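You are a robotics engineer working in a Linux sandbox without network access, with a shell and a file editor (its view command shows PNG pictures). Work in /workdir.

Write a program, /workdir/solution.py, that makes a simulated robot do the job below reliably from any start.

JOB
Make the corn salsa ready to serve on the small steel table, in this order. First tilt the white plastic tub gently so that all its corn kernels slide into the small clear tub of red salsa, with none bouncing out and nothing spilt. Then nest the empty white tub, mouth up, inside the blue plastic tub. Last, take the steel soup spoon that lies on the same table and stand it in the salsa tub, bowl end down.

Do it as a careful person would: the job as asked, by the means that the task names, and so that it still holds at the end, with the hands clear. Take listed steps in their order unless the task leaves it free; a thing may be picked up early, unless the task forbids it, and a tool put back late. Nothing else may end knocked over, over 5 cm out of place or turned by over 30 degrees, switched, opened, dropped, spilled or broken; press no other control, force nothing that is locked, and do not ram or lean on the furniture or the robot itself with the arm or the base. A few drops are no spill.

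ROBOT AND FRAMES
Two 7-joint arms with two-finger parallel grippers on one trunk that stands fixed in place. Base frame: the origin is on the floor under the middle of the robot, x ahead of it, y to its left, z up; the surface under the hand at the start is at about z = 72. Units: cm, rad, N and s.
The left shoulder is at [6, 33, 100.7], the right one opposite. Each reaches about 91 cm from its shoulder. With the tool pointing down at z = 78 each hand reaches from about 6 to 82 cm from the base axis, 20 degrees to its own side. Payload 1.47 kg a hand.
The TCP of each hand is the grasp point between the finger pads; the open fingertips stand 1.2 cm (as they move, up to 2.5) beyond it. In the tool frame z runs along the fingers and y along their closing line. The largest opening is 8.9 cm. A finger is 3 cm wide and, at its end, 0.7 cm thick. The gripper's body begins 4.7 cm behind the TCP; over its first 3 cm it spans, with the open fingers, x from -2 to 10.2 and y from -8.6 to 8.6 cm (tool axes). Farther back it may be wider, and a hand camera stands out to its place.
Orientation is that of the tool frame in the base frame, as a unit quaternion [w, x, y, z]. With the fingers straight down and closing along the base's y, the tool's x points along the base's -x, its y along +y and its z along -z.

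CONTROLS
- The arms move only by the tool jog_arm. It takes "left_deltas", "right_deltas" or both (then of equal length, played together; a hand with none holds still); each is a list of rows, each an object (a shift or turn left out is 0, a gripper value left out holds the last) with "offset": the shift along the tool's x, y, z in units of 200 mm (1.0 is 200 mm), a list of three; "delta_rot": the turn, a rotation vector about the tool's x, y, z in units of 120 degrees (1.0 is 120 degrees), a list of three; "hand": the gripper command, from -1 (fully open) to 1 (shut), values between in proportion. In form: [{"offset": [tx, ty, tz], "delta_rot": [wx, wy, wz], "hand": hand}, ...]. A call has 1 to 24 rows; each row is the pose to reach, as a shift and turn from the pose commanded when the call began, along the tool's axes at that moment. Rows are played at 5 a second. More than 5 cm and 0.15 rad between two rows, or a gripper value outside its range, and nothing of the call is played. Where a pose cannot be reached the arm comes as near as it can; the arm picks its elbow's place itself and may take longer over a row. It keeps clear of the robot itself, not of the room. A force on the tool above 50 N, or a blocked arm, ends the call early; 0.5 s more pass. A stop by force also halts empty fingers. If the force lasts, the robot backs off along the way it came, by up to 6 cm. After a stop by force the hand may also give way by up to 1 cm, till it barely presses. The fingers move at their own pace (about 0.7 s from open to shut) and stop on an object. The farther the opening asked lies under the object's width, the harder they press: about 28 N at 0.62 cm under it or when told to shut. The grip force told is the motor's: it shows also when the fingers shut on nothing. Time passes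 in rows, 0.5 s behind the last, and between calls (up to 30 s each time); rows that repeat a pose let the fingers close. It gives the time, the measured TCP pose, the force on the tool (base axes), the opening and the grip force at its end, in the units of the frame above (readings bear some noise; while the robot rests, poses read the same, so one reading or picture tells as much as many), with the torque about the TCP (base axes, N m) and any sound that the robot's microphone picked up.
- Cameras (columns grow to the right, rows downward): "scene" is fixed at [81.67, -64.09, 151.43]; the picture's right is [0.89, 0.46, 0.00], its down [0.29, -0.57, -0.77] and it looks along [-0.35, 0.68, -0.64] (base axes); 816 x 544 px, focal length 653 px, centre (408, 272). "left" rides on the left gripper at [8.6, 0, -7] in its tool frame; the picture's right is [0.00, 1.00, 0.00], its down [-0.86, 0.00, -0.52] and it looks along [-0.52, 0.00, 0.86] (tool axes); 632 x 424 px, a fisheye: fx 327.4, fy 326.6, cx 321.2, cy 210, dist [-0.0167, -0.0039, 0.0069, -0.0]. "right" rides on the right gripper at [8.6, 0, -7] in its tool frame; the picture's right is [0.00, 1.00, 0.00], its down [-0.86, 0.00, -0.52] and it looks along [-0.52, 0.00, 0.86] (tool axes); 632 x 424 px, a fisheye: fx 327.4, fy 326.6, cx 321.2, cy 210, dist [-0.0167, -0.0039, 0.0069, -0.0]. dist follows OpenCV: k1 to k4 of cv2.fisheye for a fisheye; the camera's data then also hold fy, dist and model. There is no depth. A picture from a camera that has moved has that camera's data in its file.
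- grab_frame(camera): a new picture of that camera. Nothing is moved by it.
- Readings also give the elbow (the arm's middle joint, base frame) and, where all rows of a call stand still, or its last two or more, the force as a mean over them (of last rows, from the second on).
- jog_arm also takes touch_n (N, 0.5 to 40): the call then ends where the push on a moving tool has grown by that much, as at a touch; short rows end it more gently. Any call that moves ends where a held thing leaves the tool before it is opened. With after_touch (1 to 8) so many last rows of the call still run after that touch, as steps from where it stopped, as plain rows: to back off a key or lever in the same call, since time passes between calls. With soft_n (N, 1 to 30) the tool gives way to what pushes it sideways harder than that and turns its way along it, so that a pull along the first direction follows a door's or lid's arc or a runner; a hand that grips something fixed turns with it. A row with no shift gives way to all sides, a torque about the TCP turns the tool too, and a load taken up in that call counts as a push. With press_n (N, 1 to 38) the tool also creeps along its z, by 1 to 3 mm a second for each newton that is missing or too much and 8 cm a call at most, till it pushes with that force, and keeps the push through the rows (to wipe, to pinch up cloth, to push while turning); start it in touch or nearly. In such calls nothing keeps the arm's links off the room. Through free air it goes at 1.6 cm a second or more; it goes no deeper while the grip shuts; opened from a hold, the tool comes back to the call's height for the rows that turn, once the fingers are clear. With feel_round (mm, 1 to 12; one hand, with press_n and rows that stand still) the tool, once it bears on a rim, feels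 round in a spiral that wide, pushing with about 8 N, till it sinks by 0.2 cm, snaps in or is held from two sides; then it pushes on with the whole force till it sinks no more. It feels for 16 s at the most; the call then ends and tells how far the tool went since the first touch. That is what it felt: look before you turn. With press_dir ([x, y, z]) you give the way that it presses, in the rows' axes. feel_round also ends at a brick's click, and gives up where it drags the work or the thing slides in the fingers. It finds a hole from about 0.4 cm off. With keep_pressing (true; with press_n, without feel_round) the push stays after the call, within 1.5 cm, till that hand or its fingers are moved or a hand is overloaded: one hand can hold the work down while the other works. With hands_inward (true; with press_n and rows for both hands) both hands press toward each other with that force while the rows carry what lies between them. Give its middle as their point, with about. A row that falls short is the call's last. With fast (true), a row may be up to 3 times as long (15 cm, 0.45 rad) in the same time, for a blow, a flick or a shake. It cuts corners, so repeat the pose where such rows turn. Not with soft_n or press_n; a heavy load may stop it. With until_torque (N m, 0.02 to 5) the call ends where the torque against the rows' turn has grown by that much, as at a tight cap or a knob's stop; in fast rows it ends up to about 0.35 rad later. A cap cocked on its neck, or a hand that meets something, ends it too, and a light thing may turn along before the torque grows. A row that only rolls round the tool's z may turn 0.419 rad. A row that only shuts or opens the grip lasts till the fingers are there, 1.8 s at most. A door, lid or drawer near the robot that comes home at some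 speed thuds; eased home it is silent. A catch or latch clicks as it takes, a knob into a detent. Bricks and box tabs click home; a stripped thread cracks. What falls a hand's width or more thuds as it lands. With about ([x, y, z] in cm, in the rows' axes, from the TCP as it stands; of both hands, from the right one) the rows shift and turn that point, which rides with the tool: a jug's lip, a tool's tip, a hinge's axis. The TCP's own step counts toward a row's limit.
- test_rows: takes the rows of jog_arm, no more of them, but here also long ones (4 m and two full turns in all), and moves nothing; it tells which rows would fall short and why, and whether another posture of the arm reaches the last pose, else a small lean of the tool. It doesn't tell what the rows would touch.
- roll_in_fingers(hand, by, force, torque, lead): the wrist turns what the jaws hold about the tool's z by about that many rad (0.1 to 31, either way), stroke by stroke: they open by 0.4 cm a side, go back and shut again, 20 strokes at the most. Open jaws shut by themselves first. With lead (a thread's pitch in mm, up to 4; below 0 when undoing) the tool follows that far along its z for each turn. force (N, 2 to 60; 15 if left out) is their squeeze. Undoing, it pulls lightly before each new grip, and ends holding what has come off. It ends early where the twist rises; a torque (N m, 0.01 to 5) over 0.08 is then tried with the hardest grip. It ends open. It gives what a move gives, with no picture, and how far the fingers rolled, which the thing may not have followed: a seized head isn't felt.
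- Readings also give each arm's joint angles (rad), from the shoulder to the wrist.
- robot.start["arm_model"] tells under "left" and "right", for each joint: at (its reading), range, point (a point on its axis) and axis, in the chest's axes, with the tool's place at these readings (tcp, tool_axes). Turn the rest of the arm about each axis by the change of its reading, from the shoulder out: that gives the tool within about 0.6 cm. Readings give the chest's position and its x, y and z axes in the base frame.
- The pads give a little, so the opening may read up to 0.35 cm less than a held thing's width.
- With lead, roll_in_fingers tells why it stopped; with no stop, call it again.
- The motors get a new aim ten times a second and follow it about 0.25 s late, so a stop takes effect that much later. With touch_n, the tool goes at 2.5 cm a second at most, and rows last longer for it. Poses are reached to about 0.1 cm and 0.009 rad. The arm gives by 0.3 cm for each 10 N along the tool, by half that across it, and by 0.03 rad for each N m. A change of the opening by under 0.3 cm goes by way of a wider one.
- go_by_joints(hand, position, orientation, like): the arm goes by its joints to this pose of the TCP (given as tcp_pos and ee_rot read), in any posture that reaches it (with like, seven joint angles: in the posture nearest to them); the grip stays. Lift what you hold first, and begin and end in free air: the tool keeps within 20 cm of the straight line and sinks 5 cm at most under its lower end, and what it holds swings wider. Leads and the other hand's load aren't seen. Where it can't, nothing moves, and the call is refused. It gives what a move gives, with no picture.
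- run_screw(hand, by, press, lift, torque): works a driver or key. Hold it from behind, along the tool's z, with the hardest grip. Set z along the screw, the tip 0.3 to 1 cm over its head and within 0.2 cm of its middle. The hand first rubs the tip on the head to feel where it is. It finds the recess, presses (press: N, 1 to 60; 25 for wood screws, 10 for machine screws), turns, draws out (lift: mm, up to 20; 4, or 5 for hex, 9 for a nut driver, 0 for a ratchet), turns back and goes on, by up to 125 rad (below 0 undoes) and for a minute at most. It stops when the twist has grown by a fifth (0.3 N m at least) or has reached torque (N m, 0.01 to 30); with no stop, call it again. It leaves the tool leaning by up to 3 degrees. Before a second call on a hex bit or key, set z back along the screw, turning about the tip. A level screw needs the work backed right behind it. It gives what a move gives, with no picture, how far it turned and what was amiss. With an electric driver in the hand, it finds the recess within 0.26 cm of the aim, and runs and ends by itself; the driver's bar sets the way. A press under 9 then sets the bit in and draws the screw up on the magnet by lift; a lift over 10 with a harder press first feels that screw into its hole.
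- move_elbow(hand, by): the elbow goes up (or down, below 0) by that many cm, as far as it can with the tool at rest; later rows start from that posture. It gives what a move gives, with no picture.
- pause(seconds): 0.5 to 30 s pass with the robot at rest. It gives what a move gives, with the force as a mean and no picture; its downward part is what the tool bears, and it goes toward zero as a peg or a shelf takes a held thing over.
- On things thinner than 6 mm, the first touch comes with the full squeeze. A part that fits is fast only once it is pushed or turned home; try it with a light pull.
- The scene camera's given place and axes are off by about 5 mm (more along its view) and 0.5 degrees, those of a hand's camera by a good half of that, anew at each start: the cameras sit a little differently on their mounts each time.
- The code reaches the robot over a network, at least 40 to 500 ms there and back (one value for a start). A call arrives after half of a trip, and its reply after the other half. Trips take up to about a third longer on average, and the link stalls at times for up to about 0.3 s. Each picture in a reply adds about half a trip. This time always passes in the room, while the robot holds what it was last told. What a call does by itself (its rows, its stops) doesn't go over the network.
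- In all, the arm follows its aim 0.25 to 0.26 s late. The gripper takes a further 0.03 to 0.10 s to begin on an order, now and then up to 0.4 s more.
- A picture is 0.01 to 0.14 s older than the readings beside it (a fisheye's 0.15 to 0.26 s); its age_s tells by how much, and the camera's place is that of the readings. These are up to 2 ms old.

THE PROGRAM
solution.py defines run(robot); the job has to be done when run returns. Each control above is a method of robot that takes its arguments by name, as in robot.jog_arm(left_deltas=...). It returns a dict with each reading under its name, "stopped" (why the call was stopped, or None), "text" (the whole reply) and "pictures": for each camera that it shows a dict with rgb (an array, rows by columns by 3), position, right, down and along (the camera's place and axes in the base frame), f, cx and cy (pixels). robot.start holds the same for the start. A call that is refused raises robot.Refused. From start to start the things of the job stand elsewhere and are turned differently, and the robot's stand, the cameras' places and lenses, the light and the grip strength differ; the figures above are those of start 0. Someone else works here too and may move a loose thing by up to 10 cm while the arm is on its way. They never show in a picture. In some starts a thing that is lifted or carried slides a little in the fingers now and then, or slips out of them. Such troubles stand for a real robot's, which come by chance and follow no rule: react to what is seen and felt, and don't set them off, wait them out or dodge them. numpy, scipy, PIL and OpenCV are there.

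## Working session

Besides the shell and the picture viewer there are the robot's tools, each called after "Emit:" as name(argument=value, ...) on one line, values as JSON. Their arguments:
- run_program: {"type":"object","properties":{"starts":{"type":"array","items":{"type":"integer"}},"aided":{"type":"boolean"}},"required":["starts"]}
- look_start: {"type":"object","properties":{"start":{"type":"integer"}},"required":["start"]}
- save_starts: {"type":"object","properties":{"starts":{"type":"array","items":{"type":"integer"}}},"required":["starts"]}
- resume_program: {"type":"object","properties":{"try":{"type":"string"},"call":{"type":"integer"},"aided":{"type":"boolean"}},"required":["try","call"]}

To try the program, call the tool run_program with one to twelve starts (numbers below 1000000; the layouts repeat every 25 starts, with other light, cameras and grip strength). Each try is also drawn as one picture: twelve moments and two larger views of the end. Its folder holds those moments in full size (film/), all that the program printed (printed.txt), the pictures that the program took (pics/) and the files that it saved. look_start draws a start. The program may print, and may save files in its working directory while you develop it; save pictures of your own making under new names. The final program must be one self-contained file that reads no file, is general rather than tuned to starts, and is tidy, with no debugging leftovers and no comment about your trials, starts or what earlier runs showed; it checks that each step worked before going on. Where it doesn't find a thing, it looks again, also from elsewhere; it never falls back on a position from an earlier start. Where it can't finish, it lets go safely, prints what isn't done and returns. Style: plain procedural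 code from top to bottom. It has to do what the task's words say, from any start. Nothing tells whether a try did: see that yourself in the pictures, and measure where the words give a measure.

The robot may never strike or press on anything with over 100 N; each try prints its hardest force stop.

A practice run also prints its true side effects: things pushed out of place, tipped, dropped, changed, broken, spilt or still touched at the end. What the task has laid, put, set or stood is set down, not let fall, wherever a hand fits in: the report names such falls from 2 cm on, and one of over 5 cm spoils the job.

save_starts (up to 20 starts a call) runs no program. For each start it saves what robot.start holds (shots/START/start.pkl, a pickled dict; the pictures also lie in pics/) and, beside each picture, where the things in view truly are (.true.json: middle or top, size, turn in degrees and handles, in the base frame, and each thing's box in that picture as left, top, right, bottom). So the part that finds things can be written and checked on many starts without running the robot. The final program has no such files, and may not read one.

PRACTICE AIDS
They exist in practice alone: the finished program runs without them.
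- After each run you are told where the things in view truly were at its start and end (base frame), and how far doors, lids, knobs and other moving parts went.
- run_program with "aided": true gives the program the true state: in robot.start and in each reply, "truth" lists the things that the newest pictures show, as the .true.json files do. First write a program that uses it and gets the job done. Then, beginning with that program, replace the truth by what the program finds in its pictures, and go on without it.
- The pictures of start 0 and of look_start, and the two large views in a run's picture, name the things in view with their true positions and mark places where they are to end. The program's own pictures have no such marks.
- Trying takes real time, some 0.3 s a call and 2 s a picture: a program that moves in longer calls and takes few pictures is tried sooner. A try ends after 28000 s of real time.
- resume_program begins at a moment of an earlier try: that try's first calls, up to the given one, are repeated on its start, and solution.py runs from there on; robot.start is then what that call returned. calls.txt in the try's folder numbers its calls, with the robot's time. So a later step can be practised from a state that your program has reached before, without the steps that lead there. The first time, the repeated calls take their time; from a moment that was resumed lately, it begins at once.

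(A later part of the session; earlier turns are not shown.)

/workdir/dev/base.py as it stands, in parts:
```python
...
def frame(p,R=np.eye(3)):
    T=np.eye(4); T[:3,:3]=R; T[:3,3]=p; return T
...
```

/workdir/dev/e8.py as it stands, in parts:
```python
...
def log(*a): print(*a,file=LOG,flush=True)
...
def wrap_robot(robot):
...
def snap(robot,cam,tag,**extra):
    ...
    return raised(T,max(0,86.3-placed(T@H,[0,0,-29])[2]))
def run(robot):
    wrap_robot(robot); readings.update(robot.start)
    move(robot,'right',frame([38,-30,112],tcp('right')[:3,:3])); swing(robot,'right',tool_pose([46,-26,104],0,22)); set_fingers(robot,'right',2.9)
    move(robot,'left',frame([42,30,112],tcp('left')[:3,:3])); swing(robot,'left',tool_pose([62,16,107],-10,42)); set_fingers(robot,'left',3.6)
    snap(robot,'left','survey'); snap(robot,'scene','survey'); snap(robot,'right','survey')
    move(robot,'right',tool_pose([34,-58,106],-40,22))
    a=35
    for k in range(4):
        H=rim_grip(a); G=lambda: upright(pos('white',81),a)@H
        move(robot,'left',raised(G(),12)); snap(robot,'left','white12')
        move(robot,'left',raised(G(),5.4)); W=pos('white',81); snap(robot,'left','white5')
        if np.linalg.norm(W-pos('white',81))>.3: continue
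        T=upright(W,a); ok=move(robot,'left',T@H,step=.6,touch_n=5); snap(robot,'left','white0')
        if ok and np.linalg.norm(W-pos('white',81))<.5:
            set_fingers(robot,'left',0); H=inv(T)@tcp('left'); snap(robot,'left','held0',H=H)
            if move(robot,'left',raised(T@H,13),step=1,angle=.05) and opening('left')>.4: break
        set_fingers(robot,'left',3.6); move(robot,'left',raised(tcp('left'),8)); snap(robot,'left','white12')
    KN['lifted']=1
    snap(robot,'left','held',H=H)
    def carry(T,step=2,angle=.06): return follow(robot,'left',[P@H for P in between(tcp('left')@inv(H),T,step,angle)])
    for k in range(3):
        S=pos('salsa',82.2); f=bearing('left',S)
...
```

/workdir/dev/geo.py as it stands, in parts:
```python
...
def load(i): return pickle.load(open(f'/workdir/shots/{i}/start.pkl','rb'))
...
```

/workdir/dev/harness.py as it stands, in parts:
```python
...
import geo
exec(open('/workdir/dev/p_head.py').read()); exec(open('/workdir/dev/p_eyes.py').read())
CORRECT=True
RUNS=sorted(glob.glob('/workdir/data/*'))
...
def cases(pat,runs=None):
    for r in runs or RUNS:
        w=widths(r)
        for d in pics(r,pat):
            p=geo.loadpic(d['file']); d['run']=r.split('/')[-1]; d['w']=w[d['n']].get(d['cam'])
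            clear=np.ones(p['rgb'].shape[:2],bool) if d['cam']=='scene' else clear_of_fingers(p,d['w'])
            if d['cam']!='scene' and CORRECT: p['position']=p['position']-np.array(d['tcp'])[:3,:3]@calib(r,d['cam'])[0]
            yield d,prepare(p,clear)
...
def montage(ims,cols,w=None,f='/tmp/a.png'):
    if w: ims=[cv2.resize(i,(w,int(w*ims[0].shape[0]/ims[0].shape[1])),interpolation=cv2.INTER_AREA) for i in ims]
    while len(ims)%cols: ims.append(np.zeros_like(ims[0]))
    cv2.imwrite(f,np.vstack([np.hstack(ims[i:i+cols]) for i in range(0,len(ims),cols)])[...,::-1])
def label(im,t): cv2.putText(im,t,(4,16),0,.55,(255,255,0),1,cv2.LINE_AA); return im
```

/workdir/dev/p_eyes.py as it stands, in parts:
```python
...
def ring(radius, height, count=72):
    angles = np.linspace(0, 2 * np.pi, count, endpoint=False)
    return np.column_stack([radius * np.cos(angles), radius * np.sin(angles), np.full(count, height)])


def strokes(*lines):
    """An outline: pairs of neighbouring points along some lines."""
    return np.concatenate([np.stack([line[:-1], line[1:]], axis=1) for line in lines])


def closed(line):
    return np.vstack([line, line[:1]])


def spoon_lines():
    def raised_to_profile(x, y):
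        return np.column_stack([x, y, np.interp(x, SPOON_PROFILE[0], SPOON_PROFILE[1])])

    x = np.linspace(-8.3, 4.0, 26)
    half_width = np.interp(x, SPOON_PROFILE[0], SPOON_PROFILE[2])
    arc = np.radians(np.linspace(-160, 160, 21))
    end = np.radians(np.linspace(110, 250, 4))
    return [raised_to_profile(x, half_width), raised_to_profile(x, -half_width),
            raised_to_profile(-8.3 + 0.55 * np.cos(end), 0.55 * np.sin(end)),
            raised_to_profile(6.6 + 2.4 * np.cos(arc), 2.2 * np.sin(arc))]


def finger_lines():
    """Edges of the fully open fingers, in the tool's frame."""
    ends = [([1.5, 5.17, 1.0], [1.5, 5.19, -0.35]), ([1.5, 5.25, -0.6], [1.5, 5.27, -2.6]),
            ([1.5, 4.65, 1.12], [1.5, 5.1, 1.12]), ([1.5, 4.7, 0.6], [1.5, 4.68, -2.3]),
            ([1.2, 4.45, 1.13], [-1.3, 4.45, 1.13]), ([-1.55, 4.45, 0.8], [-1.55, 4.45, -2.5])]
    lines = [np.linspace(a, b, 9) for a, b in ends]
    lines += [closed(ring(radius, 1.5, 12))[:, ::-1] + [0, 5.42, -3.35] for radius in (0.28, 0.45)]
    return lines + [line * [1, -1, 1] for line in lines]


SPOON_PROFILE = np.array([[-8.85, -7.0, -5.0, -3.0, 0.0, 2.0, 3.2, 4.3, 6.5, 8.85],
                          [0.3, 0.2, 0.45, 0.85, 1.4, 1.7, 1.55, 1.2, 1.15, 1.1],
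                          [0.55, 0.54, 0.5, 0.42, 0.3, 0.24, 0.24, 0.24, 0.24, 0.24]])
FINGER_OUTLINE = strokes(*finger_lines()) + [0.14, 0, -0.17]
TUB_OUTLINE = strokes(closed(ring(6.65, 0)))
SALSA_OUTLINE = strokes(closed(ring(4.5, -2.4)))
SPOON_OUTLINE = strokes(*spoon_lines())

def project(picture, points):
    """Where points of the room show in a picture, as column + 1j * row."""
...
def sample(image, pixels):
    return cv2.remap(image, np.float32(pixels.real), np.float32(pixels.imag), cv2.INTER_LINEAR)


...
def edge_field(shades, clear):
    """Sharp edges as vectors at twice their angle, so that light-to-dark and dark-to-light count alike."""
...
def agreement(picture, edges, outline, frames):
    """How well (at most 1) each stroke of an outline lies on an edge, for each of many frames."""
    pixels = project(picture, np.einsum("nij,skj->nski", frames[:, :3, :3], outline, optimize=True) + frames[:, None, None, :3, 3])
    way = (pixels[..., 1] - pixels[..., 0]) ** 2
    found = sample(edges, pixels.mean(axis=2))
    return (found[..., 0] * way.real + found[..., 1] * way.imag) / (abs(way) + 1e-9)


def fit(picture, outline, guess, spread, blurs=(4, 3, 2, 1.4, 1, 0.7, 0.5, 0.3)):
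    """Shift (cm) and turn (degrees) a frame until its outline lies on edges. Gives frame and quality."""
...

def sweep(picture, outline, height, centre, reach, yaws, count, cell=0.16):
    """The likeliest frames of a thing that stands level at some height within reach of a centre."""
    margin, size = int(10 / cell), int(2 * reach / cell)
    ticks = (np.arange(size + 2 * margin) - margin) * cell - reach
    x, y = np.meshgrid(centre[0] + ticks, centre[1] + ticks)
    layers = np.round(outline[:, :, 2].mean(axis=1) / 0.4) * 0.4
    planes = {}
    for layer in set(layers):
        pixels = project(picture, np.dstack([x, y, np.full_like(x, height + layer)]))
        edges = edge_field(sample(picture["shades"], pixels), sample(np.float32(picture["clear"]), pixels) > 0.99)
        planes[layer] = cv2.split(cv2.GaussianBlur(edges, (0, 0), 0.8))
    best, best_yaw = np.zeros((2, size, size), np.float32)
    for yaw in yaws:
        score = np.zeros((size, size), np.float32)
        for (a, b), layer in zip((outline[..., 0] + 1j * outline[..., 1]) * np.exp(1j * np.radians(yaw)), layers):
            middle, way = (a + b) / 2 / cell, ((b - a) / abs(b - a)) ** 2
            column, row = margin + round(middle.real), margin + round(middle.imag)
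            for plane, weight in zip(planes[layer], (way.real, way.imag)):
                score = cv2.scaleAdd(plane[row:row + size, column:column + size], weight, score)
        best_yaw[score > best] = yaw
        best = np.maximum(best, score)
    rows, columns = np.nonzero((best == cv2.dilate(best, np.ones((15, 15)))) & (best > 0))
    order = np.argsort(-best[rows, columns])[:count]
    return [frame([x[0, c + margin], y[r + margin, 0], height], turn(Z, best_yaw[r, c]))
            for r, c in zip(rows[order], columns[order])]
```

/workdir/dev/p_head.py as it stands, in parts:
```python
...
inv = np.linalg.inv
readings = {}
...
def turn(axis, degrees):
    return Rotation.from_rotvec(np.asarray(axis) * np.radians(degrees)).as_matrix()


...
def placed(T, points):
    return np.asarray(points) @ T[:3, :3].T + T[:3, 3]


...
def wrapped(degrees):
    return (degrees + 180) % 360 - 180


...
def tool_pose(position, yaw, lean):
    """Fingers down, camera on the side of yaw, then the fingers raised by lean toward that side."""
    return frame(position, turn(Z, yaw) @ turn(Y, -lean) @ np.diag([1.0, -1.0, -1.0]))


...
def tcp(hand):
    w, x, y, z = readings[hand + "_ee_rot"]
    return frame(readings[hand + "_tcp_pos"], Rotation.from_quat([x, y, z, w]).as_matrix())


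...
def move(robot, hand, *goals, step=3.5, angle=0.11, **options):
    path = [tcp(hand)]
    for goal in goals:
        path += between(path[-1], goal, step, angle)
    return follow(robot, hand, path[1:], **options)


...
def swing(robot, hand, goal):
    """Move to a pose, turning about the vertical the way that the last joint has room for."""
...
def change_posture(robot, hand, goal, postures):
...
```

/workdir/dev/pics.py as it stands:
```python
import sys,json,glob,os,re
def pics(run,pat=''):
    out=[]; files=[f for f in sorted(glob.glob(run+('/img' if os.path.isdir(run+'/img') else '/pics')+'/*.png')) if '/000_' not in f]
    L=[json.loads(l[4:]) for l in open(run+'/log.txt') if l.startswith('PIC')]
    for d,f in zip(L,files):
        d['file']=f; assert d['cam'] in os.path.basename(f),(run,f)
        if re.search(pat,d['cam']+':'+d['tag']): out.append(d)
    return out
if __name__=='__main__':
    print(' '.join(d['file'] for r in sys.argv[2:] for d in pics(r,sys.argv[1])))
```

View /tmp/a.png

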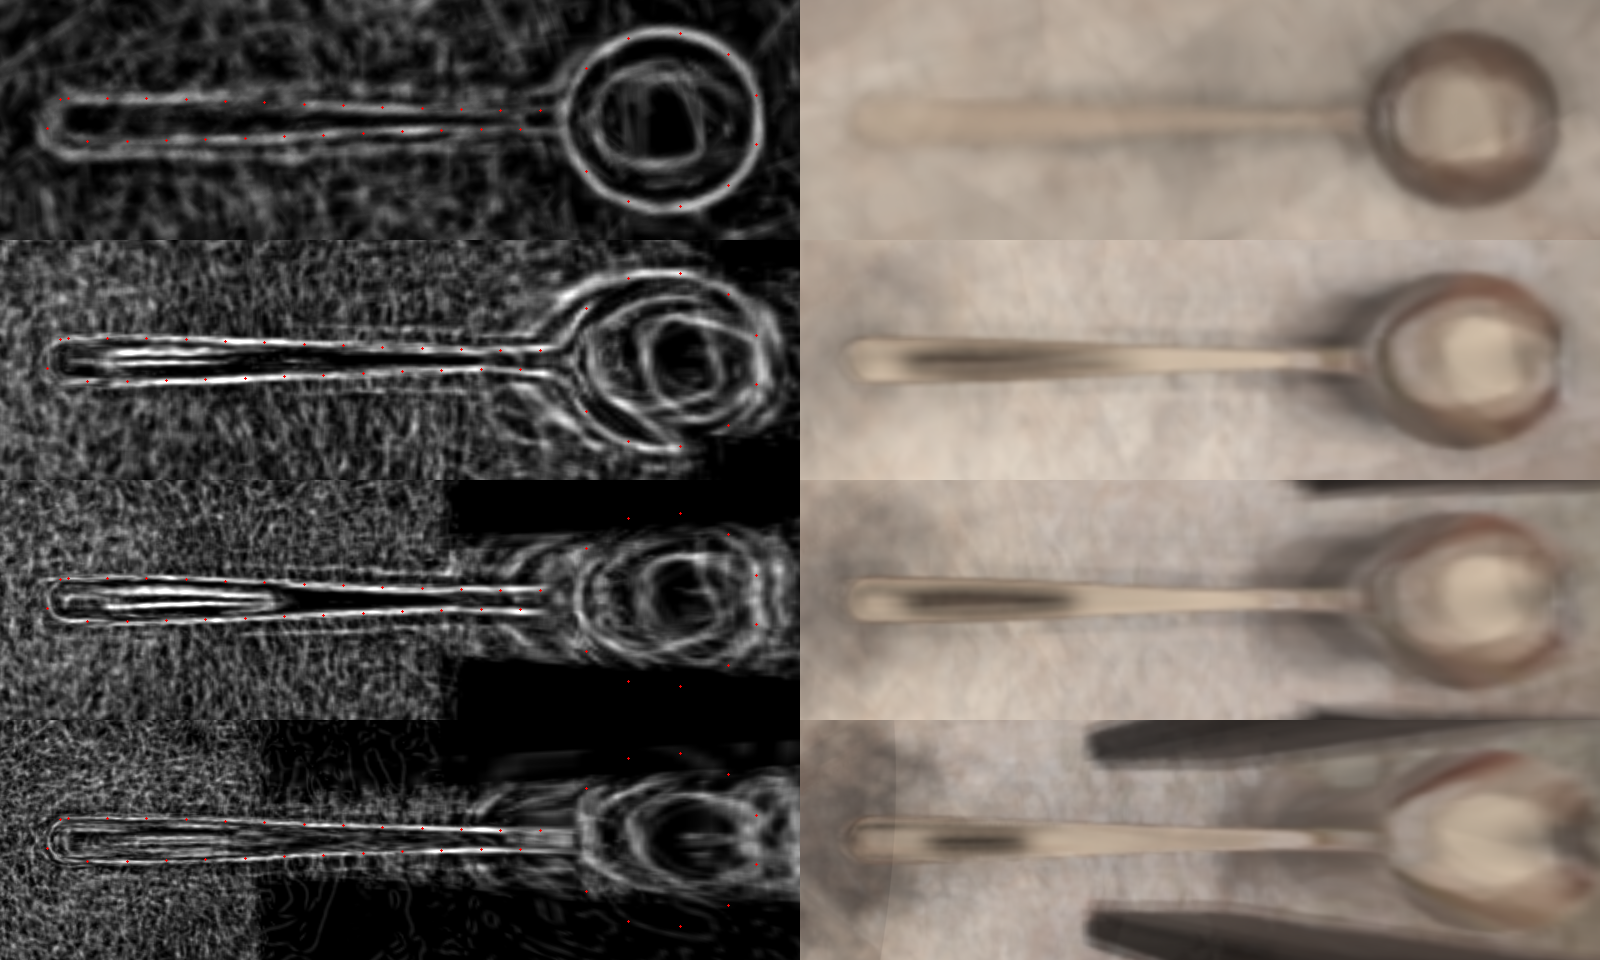

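```bash
cd /workdir; python3 - <<'EOF'
s=open('dev/p_eyes.py').read()
old=s[s.index('def spoon_lines'):s.index('def finger_lines')]
s=s.replace(old,'''def handle_lines():
    """Edges of the spoon's handle, in the spoon's frame."""
    along = [-8.85, -7.0, -5.0, -3.0, 0.0, 2.0, 3.2, 4.3]
    heights = [0.3, 0.2, 0.45, 0.85, 1.4, 1.7, 1.55, 1.2]
    half_widths = [0.55, 0.55, 0.51, 0.44, 0.32, 0.25, 0.25, 0.27]
    x = np.linspace(-8.3, 3.7, 25)
    side = np.column_stack([x, np.interp(x, along, half_widths), np.interp(x, along, heights)])
    return [side, side * [1, -1, 1], ring(0.55, 0.3, 16)[4:13] - 8.3 * X]


''')
old=s[s.index('SPOON_PROFILE = np'):s.index('FINGER_OUTLINE =')]
s=s.replace(old,'')
s=s.replace("SPOON_OUTLINE = strokes(*spoon_lines())","HANDLE_OUTLINE = strokes(*handle_lines())\nBOWL_OUTLINE = strokes(closed(ring(1, 1.15, 32)) * [2.42, 2.25, 1] + 6.55 * X)\nSPOON_OUTLINE = np.concatenate([HANDLE_OUTLINE, BOWL_OUTLINE])")
s=s.replace("ring(4.5, -2.4)","ring(4.33, -2.1)")
old=s[s.index('def sweep'):]
s=s.replace(old,'''def sweep(picture, parts, height, centre, reach, yaws, count, cell=0.12):
    """The likeliest frames of a thing that stands level at some height within reach of a centre."""
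    margin, size = int(10 / cell), int(2 * reach / cell)
    ticks = (np.arange(size + 2 * margin) - margin) * cell - reach
    x, y = np.meshgrid(centre[0] + ticks, centre[1] + ticks)
    planes = {}

    def plane(level):
        if level not in planes:
            pixels = project(picture, np.dstack([x, y, np.full_like(x, height + 0.4 * level)]))
            edges = edge_field(sample(picture["shades"], pixels), sample(np.float32(picture["clear"]), pixels) > 0.99)
            planes[level] = cv2.split(cv2.GaussianBlur(edges, (0, 0), 1.0))
        return planes[level]

    def scores(outline, yaw):
        total = np.zeros((size, size), np.float32)
        for a, b in outline @ turn(Z, yaw).T:
            column, row = margin + np.int32(np.round((a + b)[:2] / 2 / cell))
            way = np.exp(2j * np.arctan2(b[1] - a[1], b[0] - a[0]))
            for edges, weight in zip(plane(round(a[2] / 0.4)), (way.real, way.imag)):
                total = cv2.scaleAdd(edges[row:row + size, column:column + size], weight, total)
        return np.maximum(total, 0)

    best, best_yaw = np.zeros((2, size, size), np.float32)
    for yaw in yaws:
        score = np.prod([scores(outline, yaw) for outline in parts], axis=0)
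        best_yaw[score > best] = yaw
        best = np.maximum(best, score)
    rows, columns = np.nonzero((best == cv2.dilate(best, np.ones((15, 15)))) & (best > 0))
    order = np.argsort(-best[rows, columns])[:count]
    return [frame([x[0, c + margin], y[r + margin, 0], height], turn(Z, best_yaw[r, c]))
            for r, c in zip(rows[order], columns[order])]


def quality(picture, outline, T):
    seen = sample(np.float32(picture["clear"]), project(picture, placed(T, outline.mean(axis=1)))[None]).sum()
    return agreement(picture, cv2.GaussianBlur(picture["edges"], (0, 0), 0.7), outline, T[None]).sum() / max(seen, 0.5 * len(outline))
''')
open('dev/p_eyes.py','w').write(s)
EOF
cat > /tmp/t6.py <<'EOF'
exec(open('/workdir/dev/harness.py').read())
for tag in sys.argv[1:]:
  print(tag)
  for d,p in cases(tag+'$'):
    t,tilt,yaw=d['truth']['spoon']; t0=time.time()
    TT=frame([t[0],t[1],72],turn(Z,yaw))
    vis=[sample(np.float32(p['clear']),project(p,placed(TT,O.mean(axis=1)))[None]).mean() for O in(HANDLE_OUTLINE,BOWL_OUTLINE)]
    c=sweep(p,[HANDLE_OUTLINE,BOWL_OUTLINE],72,[42,-24] if 'survey' in tag else np.array(t[:2])+[2,-3],20 if 'survey' in tag else 14,range(0,360,2),8)
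    r=[fit(p,SPOON_OUTLINE,T,[.15,.1,0,0,0,1],blurs=(1.4,1,.7,.5))[0] for T in c]
    r=sorted([(T,quality(p,HANDLE_OUTLINE,T),quality(p,BOWL_OUTLINE,T)) for T in r],key=lambda x:-max(0,x[1])*max(0,x[2]))
    out=[]
    for T,q,q2 in r[:3]:
        e=placed(inv(TT),T[:3,3]); dy=wrapped(np.degrees(np.arctan2(T[1,0],T[0,0]))-yaw)
        out.append(('OK %.2f %.2f (%.2f %.2f %.1f)'%(q,q2,e[0],e[1],dy)) if np.hypot(*e[:2])<1.5 and abs(dy)<10 else '%.2f %.2f (%.0f %.0f %.0f)'%(q,q2,e[0],e[1],dy))
    print(' ',d['run'][-2:],'%.1fs'%(time.time()-t0),np.round(vis,1),' | '.join(out))
EOF
python3 /tmp/t6.py right:survey2 scene:survey2 right:spoon14
```

```text
right:survey2
  26 1.5s [1. 1.] OK 0.22 0.44 (-0.04 0.20 -0.7) | 0.27 0.29 (3 -5 52) | 0.24 0.25 (11 5 -130)
  28 1.4s [0.9 0. ] 0.23 0.07 (-18 6 -57) | 0.12 0.13 (10 -7 30) | 0.10 0.16 (20 -8 -25)
  30 1.4s [0.  0.3] 0.25 0.07 (24 -2 106) | 0.10 0.18 (18 23 3) | 0.16 0.10 (-1 30 -19)
  32 1.4s [0.5 0. ] 0.16 0.19 (-21 -8 59) | 0.16 0.14 (-19 -6 55) | 0.14 0.15 (-20 -7 -140)
  25 1.5s [0.8 0.5] 0.17 0.13 (11 -18 -45) | 0.28 0.08 (-28 4 -63) | 0.15 0.14 (-12 -25 -57)
  27 1.4s [0.6 0.3] 0.27 0.09 (7 -27 50) | 0.16 0.13 (22 11 63) | 0.14 0.15 (14 -10 -123)
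  29 1.4s [0.5 1. ] OK 0.22 0.53 (0.25 0.11 -0.8) | OK 0.08 0.53 (0.35 -1.03 9.2) | 0.07 0.48 (12 4 -146)
  31 1.4s [1.  0.5] OK 0.25 0.31 (-0.09 -0.18 1.0) | 0.27 0.10 (-9 19 -90) | 0.13 0.17 (-3 -16 -33)
  33 1.4s [1. 1.] OK 0.24 0.58 (0.20 0.15 -0.5) | 0.11 0.53 (1 -3 26) | 0.10 0.40 (10 6 -114)
  34 1.4s [1.  0.8] OK 0.21 0.38 (-0.15 -0.25 1.4) | 0.15 0.12 (-8 -24 19) | 0.18 0.10 (-8 -0 -178)
  35 1.4s [0.5 1. ] OK 0.12 0.51 (-0.06 0.10 -0.5) | 0.06 0.46 (1 4 -33) | 0.06 0.37 (8 6 -99)
  36 1.3s [0.9 1. ] OK 0.09 0.46 (0.12 0.14 -0.0) | 0.07 0.46 (13 -0 175) | 0.06 0.46 (13 1 -173)
  37 1.4s [1.  0.8] OK 0.31 0.37 (-0.14 -0.36 1.3) | 0.16 0.23 (21 7 13) | 0.16 0.18 (4 1 13)
  38 1.4s [0.4 0.3] 0.14 0.19 (-2 -21 107) | 0.16 0.11 (-1 -24 -66) | 0.26 0.06 (-21 4 -70)
  39 1.3s [1. 1.] 0.18 0.13 (2 -0 2) | OK 0.25 0.09 (-0.33 -0.08 1.8) | 0.27 0.08 (-20 15 -90)
scene:survey2
  26 1.4s [1. 1.] OK 0.21 0.33 (0.16 -0.29 1.6) | 0.11 0.31 (12 4 -137) | 0.10 0.33 (0 -2 17)
  28 1.4s [1. 1.] 0.15 0.18 (-8 5 43) | 0.11 0.22 (22 2 159) | 0.20 0.13 (12 21 -15)
  30 1.4s [1. 1.] OK 0.24 0.21 (0.82 -0.05 0.9) | 0.20 0.15 (-16 24 -2) | 0.15 0.17 (23 16 -133)
  32 1.4s [1. 1.] 0.26 0.18 (-0 2 1) | 0.27 0.14 (-20 21 66) | 0.24 0.15 (-31 3 -129)
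  25 1.4s [1. 1.] 0.16 0.11 (-17 -33 -58) | 0.14 0.13 (-12 -25 114) | 0.21 0.08 (-12 -29 -77)
  27 1.4s [1. 1.] 0.23 0.12 (-10 -2 141) | 0.34 0.08 (-4 -12 119) | 0.21 0.10 (-8 -5 120)
  29 1.4s [1. 1.] 0.24 0.13 (-10 16 38) | 0.13 0.16 (-5 10 57) | 0.14 0.14 (-8 17 47)
  31 1.3s [1. 1.] OK 0.11 0.24 (0.54 -0.76 1.3) | 0.09 0.23 (-12 -16 -90) | 0.10 0.20 (-6 -18 -119)
  33 1.3s [1. 1.] 0.26 0.25 (1 -1 1) | 0.18 0.29 (12 21 -161) | 0.15 0.31 (11 21 -160)
  34 1.4s [1. 1.] OK 0.20 0.27 (0.98 -0.70 0.9) | 0.06 0.31 (12 -5 137) | 0.15 0.13 (8 -19 -90)
  35 1.3s [1. 1.] 0.14 0.25 (3 1 -2) | 0.24 0.13 (3 20 -51) | 0.16 0.15 (4 17 -51)
  36 1.3s [1. 1.] 0.19 0.19 (-2 0 -2) | 0.10 0.26 (-5 15 50) | 0.14 0.15 (-14 9 -159)
  37 1.3s [1. 1.] 0.25 0.11 (-11 3 18) | 0.18 0.14 (18 9 -35) | 0.22 0.11 (17 8 -19)
  38 1.3s [1. 1.] 0.16 0.15 (17 -16 -51) | 0.13 0.16 (13 -18 -79) | 0.15 0.11 (13 -15 -70)
  39 1.4s [1. 1.] 0.11 0.24 (-13 -16 -78) | 0.09 0.24 (-7 -18 -131) | 0.17 0.13 (11 -18 108)
right:spoon14
  26 0.9s [1. 1.] 0.22 0.19 (-6 -0 -176) | OK 0.31 0.12 (0.11 0.01 0.5) | 0.25 0.08 (8 -12 141)
  28 0.9s [1. 1.] OK 0.27 0.13 (0.28 -0.00 -0.8) | 0.13 0.11 (6 -7 90) | 0.09 0.16 (0 -2 136)
  30 0.9s [1. 1.] OK 0.28 0.27 (0.34 -0.15 0.5) | 0.12 0.28 (13 -0 180) | OK 0.23 0.12 (-1.00 -0.07 2.1)
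  32 0.9s [1. 1.] OK 0.29 0.20 (-0.31 -0.06 0.3) | 0.22 0.21 (7 -10 -139) | 0.23 0.15 (6 -12 -138)
  25 0.9s [1. 1.] OK 0.22 0.15 (-0.67 -0.03 -0.6) | 0.17 0.13 (-2 -12 66) | 0.21 0.11 (2 17 122)
  25 0.9s [1. 1.] OK 0.27 0.15 (-0.65 0.01 -0.6) | 0.17 0.13 (2 -9 43) | 0.14 0.16 (4 -6 72)
  27 0.9s [1. 1.] OK 0.27 0.26 (0.18 0.19 -0.1) | 0.15 0.22 (7 7 -91) | 0.28 0.07 (-2 -20 119)
  29 0.9s [1. 1.] OK 0.27 0.30 (0.01 -0.13 -0.8) | 0.26 0.09 (4 11 -149) | 0.30 0.08 (9 -12 151)
  31 0.9s [1. 1.] 0.19 0.14 (1 -3 77) | 0.14 0.15 (-2 -9 85) | OK 0.20 0.10 (-0.13 -0.07 3.3)
  31 0.9s [1. 1.] OK 0.30 0.11 (-0.13 -0.14 -1.7) | 0.12 0.18 (1 -4 42) | 0.14 0.14 (2 -10 110)
  33 0.9s [1.  0.9] OK 0.33 0.35 (0.11 0.09 -0.6) | 0.13 0.18 (14 -13 -36) | 0.15 0.13 (5 10 -154)
  34 0.9s [1. 1.] OK 0.22 0.17 (-0.79 -0.10 0.7) | 0.13 0.13 (0 -9 79) | 0.08 0.17 (3 -9 97)
  34 0.9s [1. 1.] 0.24 0.12 (12 14 -99) | OK 0.14 0.16 (-0.31 0.04 -4.8) | 0.14 0.15 (4 -11 179)
  35 0.9s [1. 1.] OK 0.33 0.29 (-0.08 -0.01 0.1) | 0.24 0.14 (1 -7 22) | 0.12 0.18 (8 14 21)
  36 0.9s [1.  0.9] OK 0.32 0.36 (-0.11 0.07 0.2) | 0.17 0.14 (3 -7 67) | 0.09 0.25 (4 -6 66)
  37 0.9s [1. 1.] OK 0.27 0.12 (-0.16 -0.16 0.8) | 0.14 0.17 (6 -8 80) | 0.14 0.15 (6 -7 87)
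  38 0.9s [1. 1.] 0.26 0.11 (8 13 -86) | 0.24 0.12 (6 18 -87) | OK 0.25 0.11 (-0.25 -0.01 0.7)
  39 0.9s [1. 1.] OK 0.24 0.18 (-0.73 -0.03 0.5) | 0.20 0.10 (11 17 -106) | 0.23 0.08 (-3 -0 2)
```

```bash
cd /workdir; cat > /tmp/t8.py <<'EOF'
exec(open('/workdir/dev/harness.py').read())
x,y=np.meshgrid(np.linspace(-11,11,440),np.linspace(4,-4,160))
G=np.dstack([x,y,np.interp(x,[-8.85,-7,-5,-3,0,2,3.2,4.3],[.3,.2,.45,.85,1.4,1.7,1.55,1.2])])
ims=[]
for r in RUNS:
  if r[-2:] not in '26 29 31 33 34 35 36 37 39'.split(): continue
  for tag in ('right:survey2','right:spoon14'):
    d,p=next(cases(tag+'$',[r]))
    t,tilt,yaw=d['truth']['spoon']
    T=frame([t[0],t[1],72],turn(Z,yaw))
    px=project(p,placed(T,G))
    e=sample(p['edges'],px); 
    ims+=[label(sample(p['rgb'],px),d['run'][-2:]),np.dstack([np.uint8(np.clip(np.hypot(e[...,0],e[...,1])*280,0,255))]*3)]
montage(ims,4)
EOF
python3 /tmp/t8.py
```

```text
(no output)
```

View /tmp/a.png

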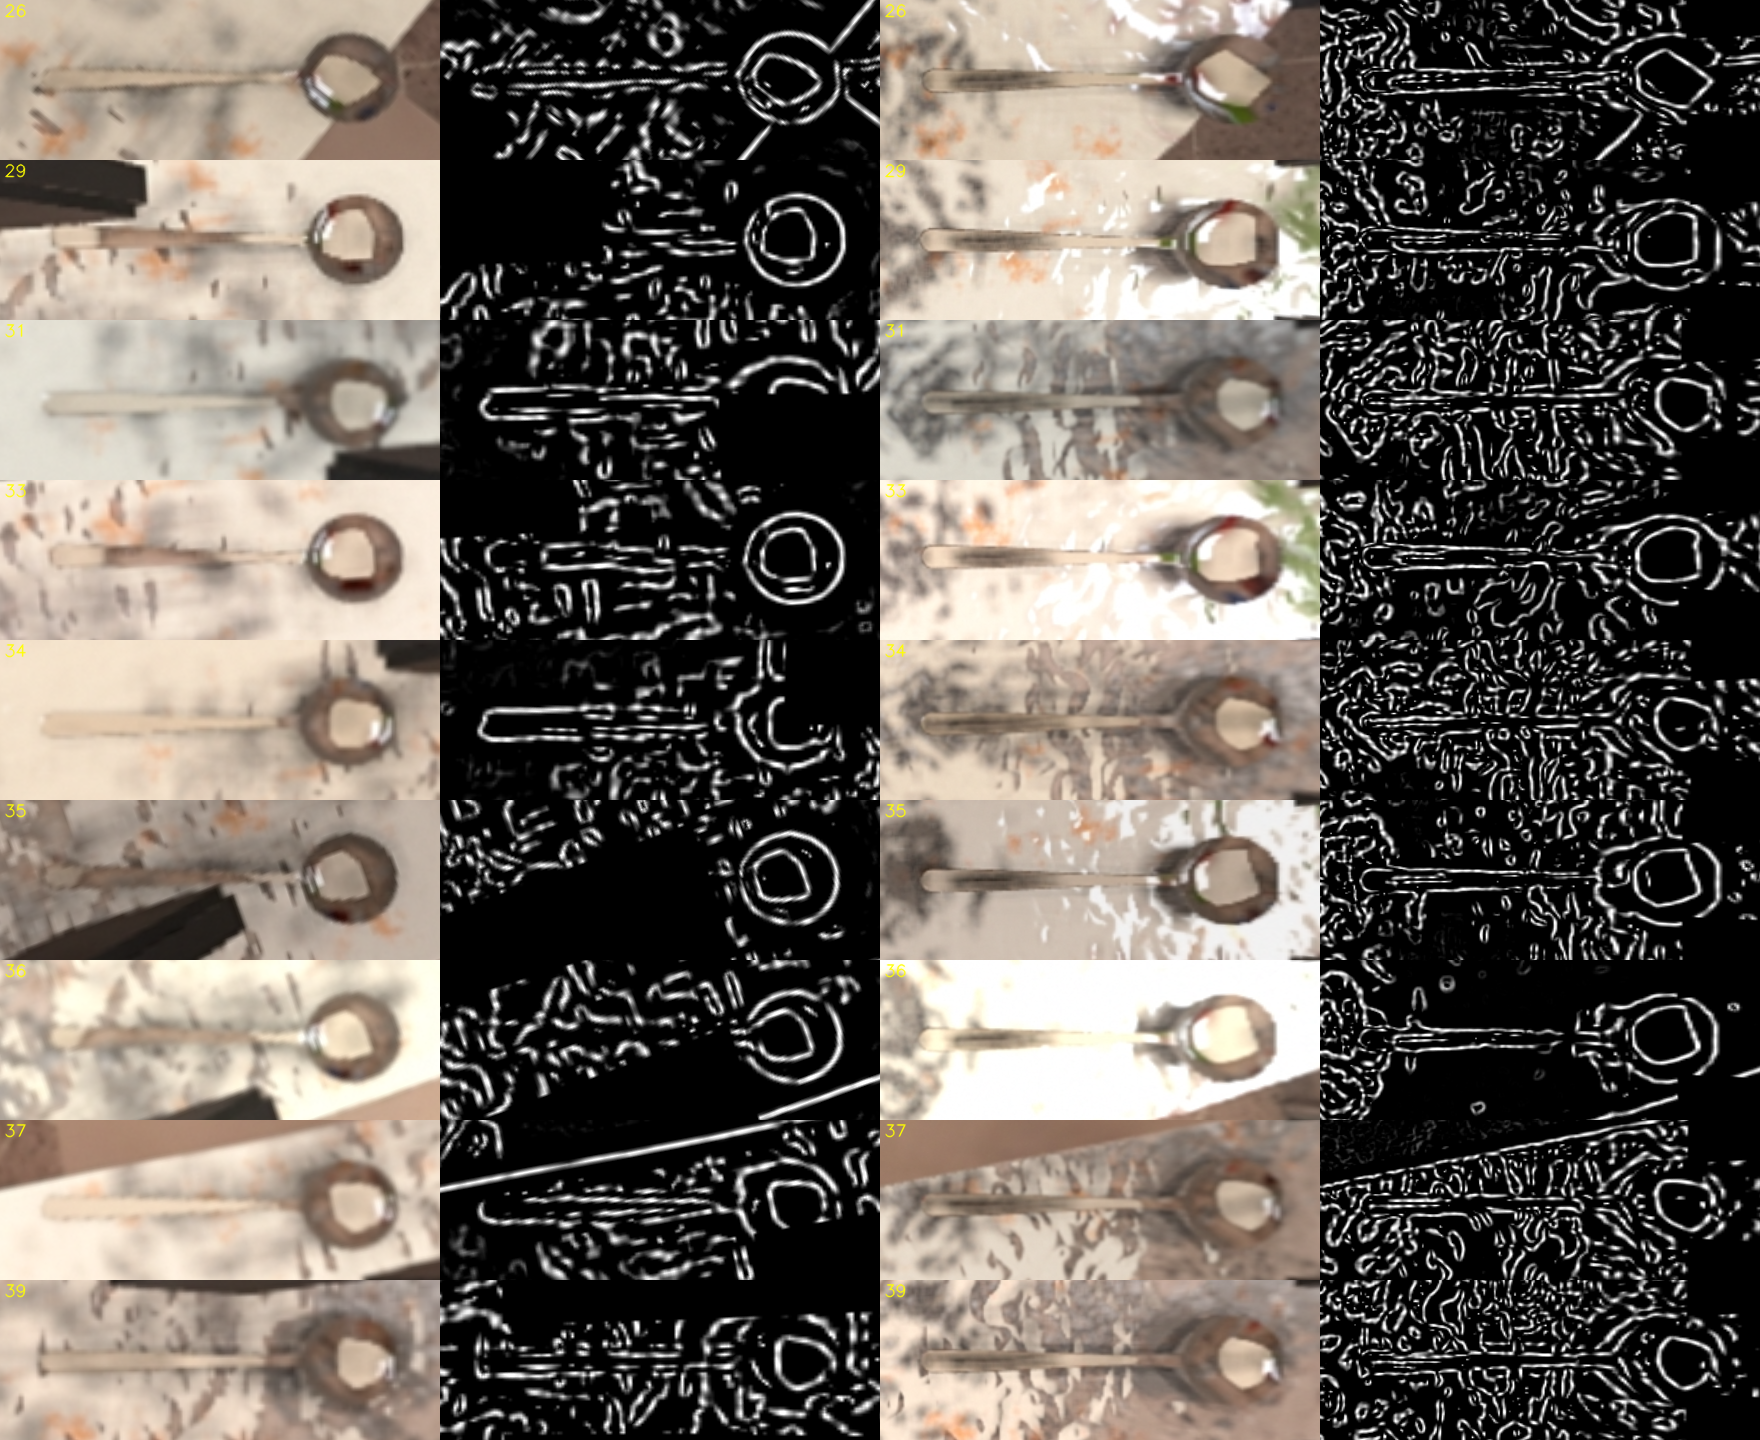

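```bash
cd /workdir; for r in data/*; do echo $r; awk '/"tag": "(survey|white0|salsa_look|pour126|blue_over)"/ && /"cam": "left"/{print "   ",last} /jog left/{last=$0}' $r/log.txt | sed -E 's/.* q (\[[^]]*\]) elb (\[[^]]*\]).*/\1/' | tr '\n' ' '; echo; done; python3 - <<'EOF'
import pickle
s=pickle.load(open('/workdir/shots/0/start.pkl','rb'))
for h in ('left','right'): print([j['range'] for j in s['arm_model'][h]['joints']] if 'joints' in s['arm_model'][h] else s['arm_model'][h])
EOF
```

```text
data/015_start26
[0.8, -0.1, -0.5, 2.2, -0.4, 0.4, 0.4] [0.2, 0.6, 0.0, 1.8, 1.1, 0.1, -1.6] [0.6, 0.3, -0.1, 2.0, 0.7, 0.3, -1.2] [0.2, 0.7, -0.1, 1.8, 1.9, 1.6, -0.4] [0.5, 0.6, -0.0, 1.7, 0.6, 0.4, -1.1] 
data/015_start28
[-0.1, -0.1, 0.4, 2.2, -0.2, 0.3, 0.3] [-0.3, 0.9, 0.4, 1.6, -0.1, 0.1, -0.7] [-0.0, 0.7, 0.5, 1.5, -0.2, 0.4, -0.6] [-0.5, 1.4, 1.2, 1.4, 1.0, 0.8, -0.1] [-0.1, 0.6, 0.5, 1.8, -0.1, 0.3, -0.7] 
data/015_start30
[0.7, -0.1, -0.4, 2.2, -0.3, 0.4, 0.4] [0.2, 0.7, 0.1, 1.8, 0.9, 0.1, -1.5] [0.8, 0.7, -0.0, 1.5, 0.5, 0.5, -1.0] [0.3, 1.0, 0.3, 1.3, 1.7, 1.3, -0.2] [0.6, 0.6, -0.1, 1.5, 0.6, 0.4, -1.1] 
data/015_start32
[-0.1, -0.1, 0.4, 2.2, -0.2, 0.3, 0.3] [-0.1, 1.2, 0.5, 1.0, -0.3, 0.4, -0.6] [-0.2, 0.5, 0.7, 1.8, -0.2, 0.3, -0.5] [-0.7, 1.5, 1.3, 1.7, 0.8, 0.6, -0.2] [-0.0, 0.8, 0.5, 1.4, -0.3, 0.4, -0.6] 
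data/016_start25
[1.9, -0.6, -1.3, 2.1, -1.2, 0.7, 0.9] [2.2, -1.1, -2.0, 1.9, -1.6, 0.4, 0.4] [2.7, -1.1, -1.8, 1.7, -1.3, 0.7, 0.0] [3.1, -1.2, -1.6, 1.4, -1.4, 1.1, 1.3] [2.5, -1.3, -1.6, 1.8, -1.6, 0.9, 0.1] 
data/016_start27
[-0.1, -0.1, 0.3, 2.2, -0.2, 0.3, 0.3] [-0.1, 1.2, 0.4, 1.1, -0.2, 0.4, -0.6] [0.2, 0.7, 0.6, 1.6, -0.3, 0.4, -0.5] [-0.3, 1.5, 1.3, 1.5, 0.7, 0.7, -0.0] [-0.2, 0.3, 0.6, 2.1, 0.2, 0.1, -0.9] 
data/016_start29
[0.5, -0.1, -0.2, 2.2, -0.3, 0.3, 0.4] [-0.0, 0.7, 0.3, 1.9, 0.9, 0.0, -1.5] [0.4, 0.3, 0.1, 2.0, 0.6, 0.2, -1.1] [0.1, 0.7, 0.1, 1.9, 1.8, 1.5, -0.4] [0.4, 0.6, 0.1, 1.6, 0.4, 0.3, -1.0] 
data/016_start31
[0.7, -0.1, -0.4, 2.2, -0.4, 0.4, 0.4] [0.1, 0.6, 0.1, 1.9, 1.2, 0.1, -1.7] [0.6, 0.4, -0.1, 1.9, 0.7, 0.3, -1.2] [0.2, 0.8, -0.0, 1.8, 1.9, 1.6, -0.4] [0.5, 0.6, -0.1, 1.5, 0.7, 0.4, -1.1] 
data/016_start33
[0.4, -0.1, -0.1, 2.2, -0.3, 0.4, 0.4] [0.0, 0.8, 0.2, 1.7, 0.5, 0.1, -1.1] [0.4, 0.5, 0.2, 1.8, 0.3, 0.3, -0.9] [0.1, 0.9, 0.4, 1.6, 1.7, 1.3, -0.4] [0.3, 0.5, 0.2, 1.7, 0.4, 0.3, -1.0] 
data/016_start34
[0.6, -0.1, -0.3, 2.2, -0.3, 0.3, 0.4] [0.1, 0.9, 0.1, 1.4, 0.5, 0.3, -1.1] [0.5, 0.5, 0.2, 1.8, 0.4, 0.3, -1.0] [0.1, 0.9, 0.4, 1.6, 1.7, 1.3, -0.4] [0.4, 0.6, 0.1, 1.6, 0.4, 0.4, -1.0] 
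data/016_start35
[-0.1, -0.1, 0.4, 2.2, -0.1, 0.3, 0.2] [-0.2, 0.7, 0.4, 1.9, -0.0, -0.0, -0.7] [0.1, 0.6, 0.6, 1.8, -0.2, 0.3, -0.6] [-0.4, 1.3, 1.2, 1.6, 1.0, 0.8, -0.2] [0.1, 0.5, 0.5, 1.8, -0.0, 0.3, -0.7] 
data/016_start36
[-0.1, -0.1, 0.4, 2.2, -0.2, 0.3, 0.3] [-0.2, 0.8, 0.4, 1.7, -0.1, 0.1, -0.7] [-0.1, 0.4, 0.7, 2.1, -0.1, 0.2, -0.6] [-0.7, 1.2, 1.2, 1.9, 1.1, 0.8, -0.4] [-0.0, 0.5, 0.5, 1.9, -0.1, 0.2, -0.7] 
data/016_start37
[0.8, -0.1, -0.5, 2.2, -0.4, 0.4, 0.4] [0.3, 0.6, -0.2, 1.9, 1.5, 0.2, -1.9] [0.8, 0.3, -0.2, 1.9, 0.8, 0.3, -1.3] [0.4, 0.7, -0.2, 1.8, 2.0, 1.7, -0.4] [0.7, 0.4, -0.2, 1.9, 0.9, 0.3, -1.3] 
data/016_start38
[0.8, -0.1, -0.5, 2.2, -0.4, 0.4, 0.4] [0.2, 0.7, 0.0, 1.8, 1.1, 0.2, -1.6] [0.6, 0.8, -0.2, 1.2, 0.6, 0.6, -1.0] [0.2, 1.2, 0.3, 1.0, 1.7, 1.3, -0.1] [0.6, 0.6, -0.2, 1.7, 0.7, 0.4, -1.2] 
data/016_start39
[0.5, -0.1, -0.2, 2.2, -0.3, 0.4, 0.4] [0.0, 0.7, 0.2, 1.8, 0.7, 0.1, -1.4] [0.4, 0.3, 0.2, 2.0, 0.6, 0.3, -1.1] [0.1, 0.7, 0.2, 1.9, 1.8, 1.5, -0.4] [0.3, 0.5, 0.2, 1.8, 0.4, 0.3, -1.0] 
{'at': [1.19328, -0.44855, -0.4674, 1.87728, -0.19757, 1.66819, -2.39424], 'range': [[-3.05433, 3.05433], [-2.02458, 2.05949], [-3.05433, 3.05433], [-0.05236, 3.15905], [-3.05433, 3.05433], [-1.65806, 3.10669], [-3.05433, 3.05433]], 'point': [[6.0, 33.0, 0.0], [6.0, 33.0, 0.0], [1.32, 44.81, 26.4], [5.07, 41.76, 28.43], [30.57, 20.22, 39.33], [30.57, 20.22, 39.33], [36.15, 15.05, 29.63]], 'axis': [[0.0, 0.0, -1.0], [0.9296, 0.3686, 0.0], [0.1599, -0.4031, -0.9011], [0.6802, 0.7065, -0.1954], [-0.7302, 0.6762, -0.0973], [0.6794, 0.7337, 0.0], [0.0, 0.0001, 1.0]], 'slides': [False, False, False, False, False, False, False], 'tcp': [36.15, 15.05, 14.65], 'tool_axes': [[-1.0, -0.0003, 0.0], [-0.0003, 1.0, -0.0001], [0.0, -0.0001, -1.0]]}
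{'at': [0.8039, -0.22794, -0.15429, 1.63118, -0.03613, 1.73538, -2.49442], 'range': [[-3.05433, 3.05433], [-2.02458, 2.05949], [-3.05433, 3.05433], [-0.05236, 3.15905], [-3.05433, 3.05433], [-1.65806, 3.10669], [-3.05433, 3.05433]], 'point': [[6.0, -33.0, 0.0], [6.0, -33.0, 0.0], [1.41, -37.77, 28.54], [5.49, -34.69, 29.71], [31.59, -15.29, 42.97], [31.59, -15.29, 42.97], [37.66, -10.71, 33.27]], 'axis': [[0.0, 0.0, 1.0], [-0.7201, 0.6939, 0.0], [-0.1568, -0.1627, 0.9741], [-0.6076, 0.7935, 0.0347], [0.7867, 0.5952, 0.164], [-0.6032, 0.7976, -0.0009], [0.0007, -0.0006, -1.0]], 'slides': [False, False, False, False, False, False, False], 'tcp': [37.67, -10.72, 18.29], 'tool_axes': [[-1.0, -0.0004, -0.0007], [-0.0004, 1.0, -0.0006], [0.0007, -0.0006, -1.0]]}
```

```bash
cd /workdir; python3 - <<'EOF'
s=open('dev/e8.py').read()
head=s[:s.index('def run(robot)')]
open('dev/e9.py','w').write(head+'''def run(robot):
    wrap_robot(robot); readings.update(robot.start)
    V=tool_pose([46,-26,100],0,22)
    move(robot,'right',frame([38,-30,112],tcp('right')[:3,:3])); swing(robot,'right',V)
    log('posture',change_posture(robot,'right',V,[[0.2,0,0,2.3,0,0.7,0]]))
    L=tool_pose([62,16,107],-10,42)
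    move(robot,'left',frame([42,30,112],tcp('left')[:3,:3])); swing(robot,'left',L)
    log('posture',change_posture(robot,'left',L,[[0.2,0,0,2.2,-0.2,0.35,0.3]]))
    snap(robot,'left','survey')
    log('park',move(robot,'left',tool_pose([55,32,104],-60,55)))
    snap(robot,'scene','survey')
    for k,(P,yaw,lean) in enumerate([([54,-26,94],0,15),([44,-20,94],0,15),([42,-33,94],0,15),([42,-27,90],0,25),([38,-32,92],55,25),([38,-22,94],-45,20),([36,-27,92],0,10)]):
        log('view',k,move(robot,'right',tool_pose(P,yaw,lean))); snap(robot,'right','view%d'%k)
''')
EOF
cat dev/p_head.py dev/e9.py > solution.py
```

```text
(no output)
```

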